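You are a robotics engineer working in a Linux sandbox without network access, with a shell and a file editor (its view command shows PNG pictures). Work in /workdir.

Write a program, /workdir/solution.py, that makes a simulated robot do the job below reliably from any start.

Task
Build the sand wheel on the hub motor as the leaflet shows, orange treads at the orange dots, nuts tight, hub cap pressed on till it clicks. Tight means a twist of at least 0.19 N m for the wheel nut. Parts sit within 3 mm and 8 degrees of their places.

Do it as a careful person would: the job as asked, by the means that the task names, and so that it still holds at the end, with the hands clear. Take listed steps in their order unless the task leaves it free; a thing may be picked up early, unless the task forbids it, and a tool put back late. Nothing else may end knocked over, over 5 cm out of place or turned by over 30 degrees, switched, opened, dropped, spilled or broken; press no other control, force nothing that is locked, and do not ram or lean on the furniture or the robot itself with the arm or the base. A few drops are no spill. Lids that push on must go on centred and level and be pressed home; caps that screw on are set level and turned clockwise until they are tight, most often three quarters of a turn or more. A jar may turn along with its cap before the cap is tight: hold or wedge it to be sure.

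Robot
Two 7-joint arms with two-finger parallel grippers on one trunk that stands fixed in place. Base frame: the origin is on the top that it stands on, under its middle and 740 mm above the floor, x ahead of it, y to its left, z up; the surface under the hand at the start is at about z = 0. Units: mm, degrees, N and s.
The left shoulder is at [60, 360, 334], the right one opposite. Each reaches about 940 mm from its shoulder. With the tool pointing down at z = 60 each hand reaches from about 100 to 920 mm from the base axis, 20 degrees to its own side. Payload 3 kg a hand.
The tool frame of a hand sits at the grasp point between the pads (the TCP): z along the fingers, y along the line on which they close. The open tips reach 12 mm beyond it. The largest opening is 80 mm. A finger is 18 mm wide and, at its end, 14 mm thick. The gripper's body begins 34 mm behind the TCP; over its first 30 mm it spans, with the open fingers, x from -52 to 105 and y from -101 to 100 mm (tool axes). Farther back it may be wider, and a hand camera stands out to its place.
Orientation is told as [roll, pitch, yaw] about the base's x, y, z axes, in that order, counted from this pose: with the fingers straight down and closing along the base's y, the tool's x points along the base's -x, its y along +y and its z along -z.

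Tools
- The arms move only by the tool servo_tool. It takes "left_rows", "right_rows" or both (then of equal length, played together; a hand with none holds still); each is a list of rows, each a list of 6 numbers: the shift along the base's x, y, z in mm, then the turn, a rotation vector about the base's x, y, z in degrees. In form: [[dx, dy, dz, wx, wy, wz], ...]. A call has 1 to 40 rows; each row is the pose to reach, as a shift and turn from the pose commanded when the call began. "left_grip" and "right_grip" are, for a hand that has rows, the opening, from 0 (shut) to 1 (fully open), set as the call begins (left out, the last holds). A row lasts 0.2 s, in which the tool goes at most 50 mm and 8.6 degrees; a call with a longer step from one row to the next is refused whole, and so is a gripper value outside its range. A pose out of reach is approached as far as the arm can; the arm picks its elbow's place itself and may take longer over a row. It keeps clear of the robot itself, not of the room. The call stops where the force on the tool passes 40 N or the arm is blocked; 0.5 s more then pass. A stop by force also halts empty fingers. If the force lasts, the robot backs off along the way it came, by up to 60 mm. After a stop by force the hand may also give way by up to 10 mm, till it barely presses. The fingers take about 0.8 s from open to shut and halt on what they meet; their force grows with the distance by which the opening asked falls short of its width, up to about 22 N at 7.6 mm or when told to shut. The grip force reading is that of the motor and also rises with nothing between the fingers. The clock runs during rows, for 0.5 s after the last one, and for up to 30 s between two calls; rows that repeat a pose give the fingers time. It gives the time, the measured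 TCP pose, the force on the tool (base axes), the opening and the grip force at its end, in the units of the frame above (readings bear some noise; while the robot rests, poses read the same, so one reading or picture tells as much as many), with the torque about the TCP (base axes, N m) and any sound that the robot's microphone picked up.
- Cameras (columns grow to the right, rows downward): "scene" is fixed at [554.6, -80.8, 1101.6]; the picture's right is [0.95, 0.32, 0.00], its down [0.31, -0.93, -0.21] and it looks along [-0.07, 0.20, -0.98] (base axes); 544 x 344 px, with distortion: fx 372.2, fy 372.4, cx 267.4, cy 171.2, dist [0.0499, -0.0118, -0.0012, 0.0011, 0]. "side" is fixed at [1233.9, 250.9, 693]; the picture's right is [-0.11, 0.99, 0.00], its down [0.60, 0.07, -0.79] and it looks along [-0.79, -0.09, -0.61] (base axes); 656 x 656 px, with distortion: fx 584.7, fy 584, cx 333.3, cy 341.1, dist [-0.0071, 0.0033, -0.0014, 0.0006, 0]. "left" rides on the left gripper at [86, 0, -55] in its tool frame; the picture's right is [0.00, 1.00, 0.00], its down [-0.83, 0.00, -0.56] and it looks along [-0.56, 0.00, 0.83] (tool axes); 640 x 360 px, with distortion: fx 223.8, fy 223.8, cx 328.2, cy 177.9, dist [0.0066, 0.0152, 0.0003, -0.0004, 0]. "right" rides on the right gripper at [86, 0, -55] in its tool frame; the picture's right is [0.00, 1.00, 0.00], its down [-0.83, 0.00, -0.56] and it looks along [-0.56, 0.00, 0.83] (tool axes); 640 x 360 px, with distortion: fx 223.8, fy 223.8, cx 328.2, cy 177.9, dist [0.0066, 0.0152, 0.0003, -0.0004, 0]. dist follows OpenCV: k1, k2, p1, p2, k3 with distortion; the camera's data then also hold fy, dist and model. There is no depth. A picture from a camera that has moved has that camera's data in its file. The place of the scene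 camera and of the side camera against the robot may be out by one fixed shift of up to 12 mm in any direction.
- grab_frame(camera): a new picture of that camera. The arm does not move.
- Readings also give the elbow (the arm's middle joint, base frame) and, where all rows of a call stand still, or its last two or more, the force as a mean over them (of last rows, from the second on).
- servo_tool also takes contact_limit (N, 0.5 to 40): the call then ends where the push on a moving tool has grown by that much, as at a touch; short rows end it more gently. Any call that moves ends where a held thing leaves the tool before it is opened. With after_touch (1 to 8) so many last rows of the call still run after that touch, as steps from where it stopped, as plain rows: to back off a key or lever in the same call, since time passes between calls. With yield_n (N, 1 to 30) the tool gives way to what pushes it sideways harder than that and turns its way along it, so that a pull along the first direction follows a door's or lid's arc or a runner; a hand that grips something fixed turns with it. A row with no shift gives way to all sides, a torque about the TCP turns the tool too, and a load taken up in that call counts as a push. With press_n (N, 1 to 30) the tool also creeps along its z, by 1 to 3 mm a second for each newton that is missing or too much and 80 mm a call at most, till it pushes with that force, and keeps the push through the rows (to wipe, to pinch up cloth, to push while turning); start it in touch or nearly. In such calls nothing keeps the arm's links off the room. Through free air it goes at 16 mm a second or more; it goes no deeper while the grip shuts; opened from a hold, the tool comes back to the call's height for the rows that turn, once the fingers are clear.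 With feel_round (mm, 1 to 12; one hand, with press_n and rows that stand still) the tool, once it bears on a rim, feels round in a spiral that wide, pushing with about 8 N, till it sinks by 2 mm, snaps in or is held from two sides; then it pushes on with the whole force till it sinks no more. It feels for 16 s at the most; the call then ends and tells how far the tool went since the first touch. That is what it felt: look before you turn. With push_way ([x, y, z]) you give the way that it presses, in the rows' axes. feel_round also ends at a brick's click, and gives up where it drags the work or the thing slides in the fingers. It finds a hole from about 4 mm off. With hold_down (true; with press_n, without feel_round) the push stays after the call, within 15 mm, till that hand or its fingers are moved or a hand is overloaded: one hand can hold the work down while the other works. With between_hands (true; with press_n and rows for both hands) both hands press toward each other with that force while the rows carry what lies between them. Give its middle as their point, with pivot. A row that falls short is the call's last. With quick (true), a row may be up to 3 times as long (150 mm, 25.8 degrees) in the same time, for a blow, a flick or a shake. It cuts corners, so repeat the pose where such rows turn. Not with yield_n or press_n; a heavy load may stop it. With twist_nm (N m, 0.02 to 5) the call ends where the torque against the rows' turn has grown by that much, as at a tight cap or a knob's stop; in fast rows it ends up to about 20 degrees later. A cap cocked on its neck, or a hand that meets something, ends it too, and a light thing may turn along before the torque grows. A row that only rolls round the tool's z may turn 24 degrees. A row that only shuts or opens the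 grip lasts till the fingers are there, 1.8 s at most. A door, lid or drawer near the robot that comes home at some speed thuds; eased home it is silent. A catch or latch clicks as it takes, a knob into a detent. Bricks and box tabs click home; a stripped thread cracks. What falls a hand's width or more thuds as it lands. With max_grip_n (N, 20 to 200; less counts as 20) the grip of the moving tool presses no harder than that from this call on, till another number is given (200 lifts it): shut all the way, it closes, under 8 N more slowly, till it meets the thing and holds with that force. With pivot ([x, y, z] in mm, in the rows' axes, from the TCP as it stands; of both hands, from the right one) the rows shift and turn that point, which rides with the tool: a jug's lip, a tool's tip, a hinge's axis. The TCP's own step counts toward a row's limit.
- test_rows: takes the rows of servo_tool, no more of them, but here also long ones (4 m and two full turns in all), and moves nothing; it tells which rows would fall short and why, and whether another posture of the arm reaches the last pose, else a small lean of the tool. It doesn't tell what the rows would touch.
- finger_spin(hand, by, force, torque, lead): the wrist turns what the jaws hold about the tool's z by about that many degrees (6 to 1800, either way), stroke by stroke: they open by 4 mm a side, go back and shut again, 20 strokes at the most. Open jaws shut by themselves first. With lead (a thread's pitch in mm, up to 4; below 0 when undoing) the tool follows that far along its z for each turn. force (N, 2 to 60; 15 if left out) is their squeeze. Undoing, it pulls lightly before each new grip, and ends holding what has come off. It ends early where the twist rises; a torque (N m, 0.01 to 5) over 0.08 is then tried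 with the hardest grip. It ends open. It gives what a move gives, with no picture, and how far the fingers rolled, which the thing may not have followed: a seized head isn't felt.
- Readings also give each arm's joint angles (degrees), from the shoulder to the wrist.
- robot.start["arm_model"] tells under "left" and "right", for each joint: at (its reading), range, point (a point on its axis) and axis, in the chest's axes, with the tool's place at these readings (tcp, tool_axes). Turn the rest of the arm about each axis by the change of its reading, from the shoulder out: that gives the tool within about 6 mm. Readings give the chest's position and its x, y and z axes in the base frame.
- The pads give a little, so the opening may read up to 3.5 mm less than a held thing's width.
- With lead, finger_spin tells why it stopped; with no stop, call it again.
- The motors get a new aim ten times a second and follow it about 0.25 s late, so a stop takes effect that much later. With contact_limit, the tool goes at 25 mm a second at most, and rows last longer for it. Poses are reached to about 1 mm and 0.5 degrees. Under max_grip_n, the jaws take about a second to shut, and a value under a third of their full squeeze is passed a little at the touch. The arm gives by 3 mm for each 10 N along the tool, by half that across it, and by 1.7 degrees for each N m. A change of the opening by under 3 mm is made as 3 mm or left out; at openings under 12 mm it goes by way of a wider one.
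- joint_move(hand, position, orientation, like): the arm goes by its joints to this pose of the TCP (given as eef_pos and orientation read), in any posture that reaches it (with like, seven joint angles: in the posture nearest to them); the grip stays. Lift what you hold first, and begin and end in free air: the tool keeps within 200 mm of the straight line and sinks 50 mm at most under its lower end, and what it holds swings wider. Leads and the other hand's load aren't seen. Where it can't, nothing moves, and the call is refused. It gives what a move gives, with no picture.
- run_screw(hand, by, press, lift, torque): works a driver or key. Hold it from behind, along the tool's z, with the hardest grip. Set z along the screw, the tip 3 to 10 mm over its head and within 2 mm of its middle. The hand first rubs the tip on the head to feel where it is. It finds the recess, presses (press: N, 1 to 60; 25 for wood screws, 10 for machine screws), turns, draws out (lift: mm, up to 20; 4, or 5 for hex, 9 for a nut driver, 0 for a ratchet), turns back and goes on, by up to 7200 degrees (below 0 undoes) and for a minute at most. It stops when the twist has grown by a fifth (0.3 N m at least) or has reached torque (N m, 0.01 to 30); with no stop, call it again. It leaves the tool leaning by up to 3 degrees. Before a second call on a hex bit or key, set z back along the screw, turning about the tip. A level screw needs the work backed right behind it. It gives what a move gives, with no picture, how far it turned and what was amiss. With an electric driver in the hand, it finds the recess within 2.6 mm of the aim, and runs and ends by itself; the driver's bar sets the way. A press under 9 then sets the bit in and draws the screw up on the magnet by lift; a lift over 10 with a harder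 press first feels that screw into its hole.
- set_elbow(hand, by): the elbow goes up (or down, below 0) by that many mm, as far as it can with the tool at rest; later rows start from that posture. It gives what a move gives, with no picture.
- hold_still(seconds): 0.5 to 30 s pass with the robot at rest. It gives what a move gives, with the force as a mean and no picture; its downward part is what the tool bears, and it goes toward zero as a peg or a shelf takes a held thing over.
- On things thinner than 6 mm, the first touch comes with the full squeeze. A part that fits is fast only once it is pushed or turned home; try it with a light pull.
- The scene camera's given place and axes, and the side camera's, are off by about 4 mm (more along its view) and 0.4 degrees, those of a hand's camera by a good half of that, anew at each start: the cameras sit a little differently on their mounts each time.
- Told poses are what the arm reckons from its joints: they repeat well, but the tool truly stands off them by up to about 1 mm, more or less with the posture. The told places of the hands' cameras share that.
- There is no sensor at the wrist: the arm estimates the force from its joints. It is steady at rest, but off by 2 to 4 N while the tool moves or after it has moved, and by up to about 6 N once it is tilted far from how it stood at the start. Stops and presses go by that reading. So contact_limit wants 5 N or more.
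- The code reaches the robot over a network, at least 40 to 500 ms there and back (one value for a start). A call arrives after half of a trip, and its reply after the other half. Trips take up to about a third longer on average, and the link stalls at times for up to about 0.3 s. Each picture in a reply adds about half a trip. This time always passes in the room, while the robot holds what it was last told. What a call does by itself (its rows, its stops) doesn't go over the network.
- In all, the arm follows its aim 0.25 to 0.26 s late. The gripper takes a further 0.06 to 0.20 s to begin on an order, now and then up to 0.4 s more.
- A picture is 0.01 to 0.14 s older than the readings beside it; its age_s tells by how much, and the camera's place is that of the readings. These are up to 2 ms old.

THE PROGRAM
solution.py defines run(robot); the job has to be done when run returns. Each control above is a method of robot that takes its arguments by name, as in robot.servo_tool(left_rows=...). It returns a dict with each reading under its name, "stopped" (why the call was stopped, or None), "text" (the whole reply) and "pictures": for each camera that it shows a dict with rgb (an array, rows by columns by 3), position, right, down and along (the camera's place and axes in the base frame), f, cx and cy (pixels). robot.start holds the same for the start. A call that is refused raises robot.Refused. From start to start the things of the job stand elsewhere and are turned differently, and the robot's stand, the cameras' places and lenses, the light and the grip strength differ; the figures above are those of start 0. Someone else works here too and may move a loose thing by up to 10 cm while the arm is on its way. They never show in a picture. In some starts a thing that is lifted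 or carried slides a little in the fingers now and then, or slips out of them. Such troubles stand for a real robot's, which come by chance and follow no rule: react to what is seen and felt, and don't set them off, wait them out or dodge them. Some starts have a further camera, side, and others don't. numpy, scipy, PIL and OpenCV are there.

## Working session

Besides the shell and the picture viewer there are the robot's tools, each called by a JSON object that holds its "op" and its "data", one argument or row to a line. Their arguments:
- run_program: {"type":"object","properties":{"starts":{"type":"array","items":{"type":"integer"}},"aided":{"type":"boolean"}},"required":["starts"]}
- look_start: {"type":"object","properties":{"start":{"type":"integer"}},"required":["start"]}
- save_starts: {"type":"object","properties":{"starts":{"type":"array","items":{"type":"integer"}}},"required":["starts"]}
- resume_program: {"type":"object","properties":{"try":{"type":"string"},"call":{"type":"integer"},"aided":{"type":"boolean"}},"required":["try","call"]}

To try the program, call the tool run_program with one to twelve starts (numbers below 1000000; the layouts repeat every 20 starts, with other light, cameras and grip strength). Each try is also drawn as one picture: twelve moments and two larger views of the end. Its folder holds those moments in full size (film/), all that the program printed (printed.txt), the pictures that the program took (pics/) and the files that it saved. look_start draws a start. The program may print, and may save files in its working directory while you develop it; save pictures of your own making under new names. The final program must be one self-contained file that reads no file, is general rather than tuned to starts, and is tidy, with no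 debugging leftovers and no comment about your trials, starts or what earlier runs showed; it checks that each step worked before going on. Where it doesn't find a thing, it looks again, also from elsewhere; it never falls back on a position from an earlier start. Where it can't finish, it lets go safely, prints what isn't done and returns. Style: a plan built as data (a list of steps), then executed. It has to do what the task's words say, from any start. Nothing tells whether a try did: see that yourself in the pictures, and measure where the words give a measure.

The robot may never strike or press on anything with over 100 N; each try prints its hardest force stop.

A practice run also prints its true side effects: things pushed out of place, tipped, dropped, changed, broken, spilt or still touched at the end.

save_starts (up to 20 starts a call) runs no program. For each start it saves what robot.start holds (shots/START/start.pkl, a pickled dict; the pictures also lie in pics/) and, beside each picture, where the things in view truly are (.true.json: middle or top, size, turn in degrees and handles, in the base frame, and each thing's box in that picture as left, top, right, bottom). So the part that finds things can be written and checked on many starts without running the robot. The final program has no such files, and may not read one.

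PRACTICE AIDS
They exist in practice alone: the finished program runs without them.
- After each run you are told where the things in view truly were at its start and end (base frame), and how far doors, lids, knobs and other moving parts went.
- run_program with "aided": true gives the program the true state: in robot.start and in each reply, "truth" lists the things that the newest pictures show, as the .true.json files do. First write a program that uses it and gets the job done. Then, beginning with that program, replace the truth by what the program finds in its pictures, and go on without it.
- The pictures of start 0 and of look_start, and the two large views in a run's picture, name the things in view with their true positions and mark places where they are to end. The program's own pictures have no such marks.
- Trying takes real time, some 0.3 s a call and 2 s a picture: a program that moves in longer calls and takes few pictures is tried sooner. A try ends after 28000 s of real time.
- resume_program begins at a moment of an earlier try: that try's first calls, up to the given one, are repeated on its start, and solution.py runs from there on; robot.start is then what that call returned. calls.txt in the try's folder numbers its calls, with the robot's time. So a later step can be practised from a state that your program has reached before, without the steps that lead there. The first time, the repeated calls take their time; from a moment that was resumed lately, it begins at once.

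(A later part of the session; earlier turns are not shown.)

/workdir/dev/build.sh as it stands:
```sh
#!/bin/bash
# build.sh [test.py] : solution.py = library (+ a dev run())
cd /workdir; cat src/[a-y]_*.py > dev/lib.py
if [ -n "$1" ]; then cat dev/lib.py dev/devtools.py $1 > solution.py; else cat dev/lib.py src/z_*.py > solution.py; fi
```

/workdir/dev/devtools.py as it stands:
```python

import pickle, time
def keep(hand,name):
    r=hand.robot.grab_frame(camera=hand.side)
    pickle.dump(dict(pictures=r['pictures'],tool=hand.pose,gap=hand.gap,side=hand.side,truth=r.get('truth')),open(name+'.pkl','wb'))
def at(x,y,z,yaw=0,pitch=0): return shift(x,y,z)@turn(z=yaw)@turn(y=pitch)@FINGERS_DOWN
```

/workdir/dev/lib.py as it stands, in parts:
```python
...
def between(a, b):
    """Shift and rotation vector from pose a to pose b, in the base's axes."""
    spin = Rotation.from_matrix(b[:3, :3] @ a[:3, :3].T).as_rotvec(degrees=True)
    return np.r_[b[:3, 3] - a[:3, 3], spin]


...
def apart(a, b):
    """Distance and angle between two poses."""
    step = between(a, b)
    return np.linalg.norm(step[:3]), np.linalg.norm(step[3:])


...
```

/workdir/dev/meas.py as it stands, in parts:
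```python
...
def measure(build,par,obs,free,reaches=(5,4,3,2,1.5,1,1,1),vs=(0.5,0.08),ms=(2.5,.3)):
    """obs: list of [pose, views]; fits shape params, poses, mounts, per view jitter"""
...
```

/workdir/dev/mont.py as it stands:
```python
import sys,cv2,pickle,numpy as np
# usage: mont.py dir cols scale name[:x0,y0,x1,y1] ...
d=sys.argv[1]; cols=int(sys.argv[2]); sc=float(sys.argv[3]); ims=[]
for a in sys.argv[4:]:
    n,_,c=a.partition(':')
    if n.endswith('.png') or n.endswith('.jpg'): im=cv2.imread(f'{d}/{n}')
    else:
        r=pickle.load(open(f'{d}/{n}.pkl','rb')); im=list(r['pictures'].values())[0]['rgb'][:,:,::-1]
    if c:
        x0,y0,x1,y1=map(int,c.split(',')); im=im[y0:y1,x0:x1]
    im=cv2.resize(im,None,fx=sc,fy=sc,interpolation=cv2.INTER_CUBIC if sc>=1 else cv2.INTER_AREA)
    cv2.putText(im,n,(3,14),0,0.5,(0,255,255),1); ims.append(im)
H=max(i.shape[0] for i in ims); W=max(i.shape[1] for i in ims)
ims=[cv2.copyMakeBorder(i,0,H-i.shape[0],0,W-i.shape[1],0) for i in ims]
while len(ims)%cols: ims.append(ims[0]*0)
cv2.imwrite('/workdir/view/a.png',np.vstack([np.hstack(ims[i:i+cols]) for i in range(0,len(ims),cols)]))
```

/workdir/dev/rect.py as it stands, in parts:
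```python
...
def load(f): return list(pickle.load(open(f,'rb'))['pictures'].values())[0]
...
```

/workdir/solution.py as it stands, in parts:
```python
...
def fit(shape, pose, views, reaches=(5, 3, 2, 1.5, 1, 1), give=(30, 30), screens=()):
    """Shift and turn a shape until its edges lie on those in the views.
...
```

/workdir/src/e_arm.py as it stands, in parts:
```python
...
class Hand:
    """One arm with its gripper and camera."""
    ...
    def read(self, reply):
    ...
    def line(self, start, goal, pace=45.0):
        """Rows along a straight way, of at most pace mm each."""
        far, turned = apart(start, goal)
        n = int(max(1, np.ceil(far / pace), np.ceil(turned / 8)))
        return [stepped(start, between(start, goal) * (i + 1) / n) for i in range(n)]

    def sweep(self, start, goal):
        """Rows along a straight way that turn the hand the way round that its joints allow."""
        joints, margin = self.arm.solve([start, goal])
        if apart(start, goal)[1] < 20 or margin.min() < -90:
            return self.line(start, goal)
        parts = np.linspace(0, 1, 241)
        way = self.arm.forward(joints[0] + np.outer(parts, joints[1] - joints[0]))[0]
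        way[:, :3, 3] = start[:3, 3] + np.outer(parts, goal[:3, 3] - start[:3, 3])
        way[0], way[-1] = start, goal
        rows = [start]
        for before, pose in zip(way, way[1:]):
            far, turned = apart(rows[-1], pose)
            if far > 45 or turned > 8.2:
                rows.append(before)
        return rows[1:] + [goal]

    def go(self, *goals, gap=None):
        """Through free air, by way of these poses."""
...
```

View /workdir/view/a.png

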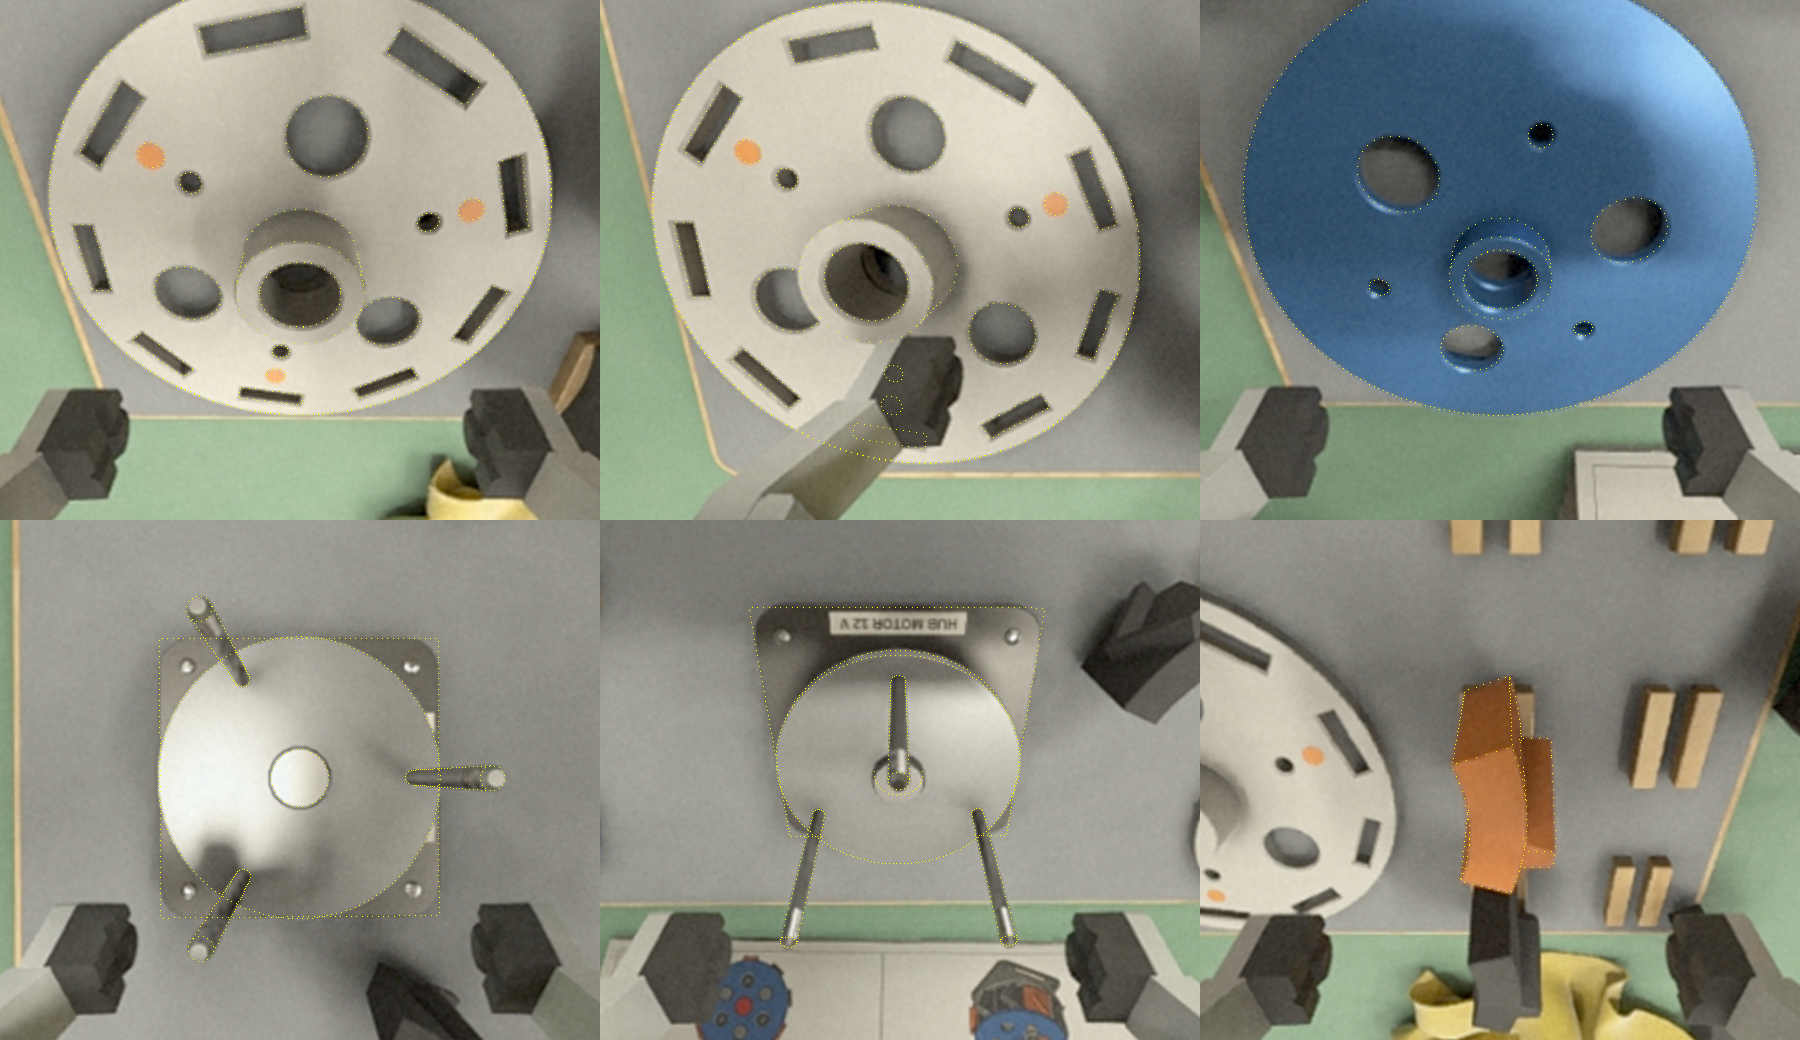

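```bash
cd /workdir; df -h . | tail -1
python3 - <<'EOF'
s=open('/workdir/src/e_arm.py').read()
s=s.replace('''        """Rows along a straight way that turn the hand the way round that its joints allow."""''','''        """Rows along the way that the joints allow, kept from sagging between the two poses."""''')
s=s.replace('''        if apart(start, goal)[1] < 20 or margin.min() < -90:
''','''        far, turned = apart(start, goal)
        if (far < 150 and turned < 20) or margin.min() < -90:
''')
s=s.replace('''        way[:, :3, 3] = start[:3, 3] + np.outer(parts, goal[:3, 3] - start[:3, 3])
''','''        way[:, 2, 3] = np.maximum(way[:, 2, 3], start[2, 3] + parts * (goal[2, 3] - start[2, 3]))
''')
open('/workdir/src/e_arm.py','w').write(s)
EOF
cat > dev/t3.py <<'EOF'
def run(robot):
    L,R=Hand(robot,'left'),Hand(robot,'right')
    def v(H,name,*a):
        T=at(*a); rows=H.sweep(H.aim,T)
        r=robot.test_rows(**{H.side+'_rows':[between(H.aim,x).tolist() for x in rows[:40]]})['text']
        if 'every row' not in r: print(name,a,r[:150]); return
        H.go(T); keep(H,name)
    L.go(at(430,380,330))
    v(R,'R0',450,-30,300,90,20)
    tr={t['name']:t for t in pickle.load(open('R0.pkl','rb'))['truth']}
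    x,y,_=tr['slotted rim']['centre']
    for i,yaw in enumerate((120,20,-80)): v(R,f'Rc{i}',x-10,y,130,yaw,0)
    R.go(at(x-10,y,180,0))
    for i,xx in enumerate((680,560,430,300,190)): v(R,f'Rs{i}',xx,70 if i else 50,180,90,0)
    R.go(at(300,0,250,60),at(430,-300,380,30))
    for i,xx in enumerate((800,670,540,410)): v(L,f'Ls{i}',xx,210,180,-90,0)
    v(L,'Ls4',290,200,180,-130,25)
    v(L,'Ls5',200,170,170,-160,35)
    x,y,_=tr['outer rim']['centre']
    L.go(at(300,80,200,-140))
    for i,yaw in enumerate((-200,-100,0)): v(L,f'Lc{i}',x+45,y+10,130,yaw,0)
EOF
dev/build.sh dev/t3.py
```

```text
/dev/vda        252G  1.6G   80G   2% /
```

{"op": "run_program", "data": {
  "starts": [8,14],
  "aided": true
}}

```text
start 8: the program ran to its end; ended at 65 s after 56 calls; force stops 0; side effects: none; picture: runs/009_start8/film.png
truly, at the start (base frame, mm): slotted rim middle [739.0, -32.0, 25.0], turned 179.0 degrees; orange tread middle [687.0, 89.0, 41.0], turned 90.0 degrees; black tread middle [770.0, 89.0, 41.0], turned 90.0 degrees; black tread middle [570.0, 50.0, 40.0], turned -118.0 degrees; orange tread middle [621.0, 224.0, 18.0], turned -104.0 degrees; black tread middle [740.0, 208.0, 16.0], turned -12.0 degrees; black tread middle [660.0, 199.0, 33.0], turned -40.0 degrees; orange tread middle [213.0, 89.0, 41.0], turned 90.0 degrees; black tread middle [296.0, 89.0, 41.0], turned 90.0 degrees; black tread middle [130.0, 89.0, 41.0], turned 90.0 degrees; outer rim middle [199.0, -38.0, 23.0], turned -6.0 degrees; wheel nut middle [312.0, 235.0, 12.0], turned -27.0 degrees; wheel nut middle [239.0, 159.0, 23.0], turned -24.0 degrees; wheel nut middle [212.0, 206.0, 12.0], turned -21.0 degrees; hub cap middle [147.0, 204.0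, 14.0], turned 61.0 degrees; wheel leaflet middle [540.0, -268.0, 133.0], turned -178.0 degrees
truly, at the end (base frame, mm): slotted rim middle [739.0, -32.0, 25.0], turned 179.0 degrees; orange tread middle [687.0, 89.0, 41.0], turned 90.0 degrees; black tread middle [770.0, 89.0, 41.0], turned 90.0 degrees; black tread middle [570.0, 50.0, 40.0], turned -118.0 degrees; orange tread middle [621.0, 224.0, 18.0], turned -104.0 degrees; black tread middle [740.0, 208.0, 16.0], turned -12.0 degrees; black tread middle [660.0, 199.0, 33.0], turned -40.0 degrees; orange tread middle [213.0, 89.0, 41.0], turned 90.0 degrees; black tread middle [296.0, 89.0, 41.0], turned 90.0 degrees; black tread middle [130.0, 89.0, 41.0], turned 90.0 degrees; outer rim middle [199.0, -38.0, 23.0], turned -6.0 degrees; wheel nut middle [312.0, 235.0, 12.0], turned -27.0 degrees; wheel nut middle [239.0, 159.0, 23.0], turned -24.0 degrees; wheel nut middle [212.0, 206.0, 12.0], turned -21.0 degrees; hub cap middle [147.0, 204.0, 14.0], turned 61.0 degrees; hub motor middle [450.0, 10.0, 71.0], turned 180.0 degrees
Ls5 (200, 170, 170, -160, 35) left hand would fall short: row 2, 3, 4 (row 2: the arm would meet the robot's body; short by 14.0 mm and 4.0 degrees; another posture of the arm reac

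start 14: the program ran to its end; ended at 56 s after 56 calls; force stops 0; side effects: none; picture: runs/009_start14/film.png
truly, at the start (base frame, mm): slotted rim middle [712.0, -38.0, 25.0], turned -160.0 degrees; orange tread middle [687.0, 90.0, 41.0], turned 90.0 degrees; black tread middle [770.0, 90.0, 41.0], turned 90.0 degrees; black tread middle [559.0, 70.0, 40.0], turned -80.0 degrees; orange tread middle [542.0, 129.0, 25.0], turned 173.0 degrees; black tread middle [757.0, 214.0, 20.0], turned 127.0 degrees; black tread middle [635.0, 125.0, 25.0], turned -170.0 degrees; orange tread middle [213.0, 89.0, 41.0], turned 90.0 degrees; black tread middle [357.0, 75.0, 25.0], turned 10.0 degrees; black tread middle [130.0, 89.0, 41.0], turned 90.0 degrees; outer rim middle [188.0, -38.0, 23.0], turned 165.0 degrees; wheel nut middle [315.0, 152.0, 23.0], turned -180.0 degrees; wheel nut middle [292.0, 236.0, 12.0], turned 91.0 degrees; wheel nut middle [213.0, 208.0, 12.0], turned 174.0 degrees; hub cap middle [33.0, 172.0, 12.0], turned -164.0 degrees; wheel leaflet middle [468.0, -276.0, 133.0], turned 171.0 degrees
truly, at the end (base frame, mm): slotted rim middle [712.0, -38.0, 25.0], turned -160.0 degrees; orange tread middle [687.0, 90.0, 41.0], turned 90.0 degrees; black tread middle [770.0, 90.0, 41.0], turned 90.0 degrees; black tread middle [559.0, 70.0, 40.0], turned -80.0 degrees; orange tread middle [542.0, 129.0, 25.0], turned 173.0 degrees; black tread middle [757.0, 214.0, 20.0], turned 127.0 degrees; black tread middle [635.0, 125.0, 25.0], turned -170.0 degrees; orange tread middle [213.0, 89.0, 41.0], turned 90.0 degrees; black tread middle [357.0, 75.0, 25.0], turned 10.0 degrees; black tread middle [130.0, 89.0,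 41.0], turned 90.0 degrees; outer rim middle [188.0, -38.0, 23.0], turned 165.0 degrees; wheel nut middle [315.0, 152.0, 23.0], turned -180.0 degrees; wheel nut middle [292.0, 236.0, 12.0], turned 91.0 degrees; wheel nut middle [213.0, 208.0, 12.0], turned 174.0 degrees; hub cap middle [33.0, 172.0, 12.0], turned -164.0 degrees; hub motor middle [450.0, 10.0, 71.0], turned -180.0 degrees
Ls5 (200, 170, 170, -160, 35) left hand would fall short: row 2, 3, 4 (row 2: the arm would meet the robot's body; short by 14.0 mm and 4.0 degrees; another posture of the arm reac
```

```bash
cd /workdir; ls runs
```

```text
002_start1
003_start17
004_start17
005_start17
006_start3
007_start3
008_start3
009_start14
009_start8
```

```bash
cd /workdir; python3 dev/mont.py runs/009_start14 3 0.8 R0 Rc0 Rc2 Rs0 Rs2 Rs4 Ls0 Ls1 Ls3 Ls4 Lc0 Lc2
```

```text
(no output)
```

View /workdir/view/a.png

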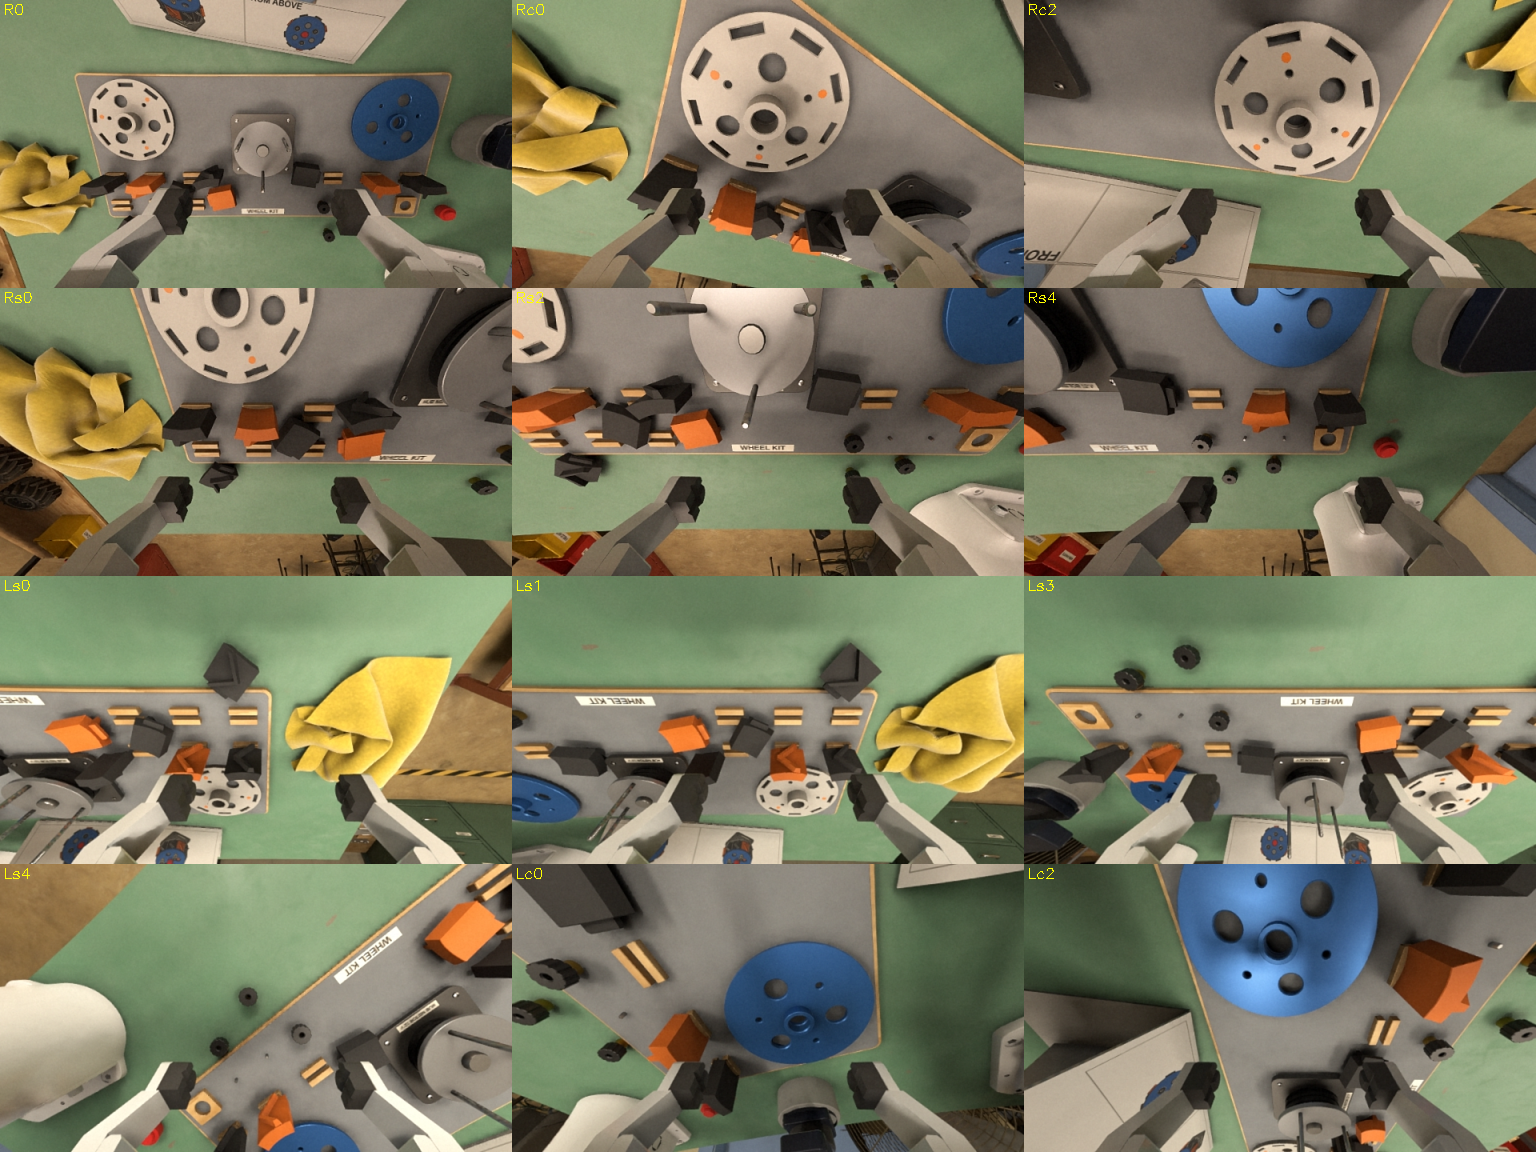

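```bash
cd /workdir
python3 - <<'EOF'
s=open('/workdir/dev/t3.py').read()
s=s.replace("for i,xx in enumerate((680,560,430,300,190)): v(R,f'Rs{i}',xx,70 if i else 50,180,90,0)","for i,a in enumerate([(660,90,180,70,0),(540,110,180,90,10),(400,120,180,90,10),(270,110,180,110,10),(170,70,170,110,0)]): v(R,f'Rs{i}',*a)")
s=s.replace("""    for i,xx in enumerate((800,670,540,410)): v(L,f'Ls{i}',xx,210,180,-90,0)
    v(L,'Ls4',290,200,180,-130,25)
    v(L,'Ls5',200,170,170,-160,35)
""","""    for i,a in enumerate([(790,180,180,-90,10),(680,180,180,-90,15),(560,170,180,-90,15),(420,170,180,-90,15),(290,180,180,-170,20)]): v(L,f'Ls{i}',*a)
""")
open('/workdir/dev/t3.py','w').write(s)
EOF
dev/build.sh dev/t3.py
```

```text
(no output)
```

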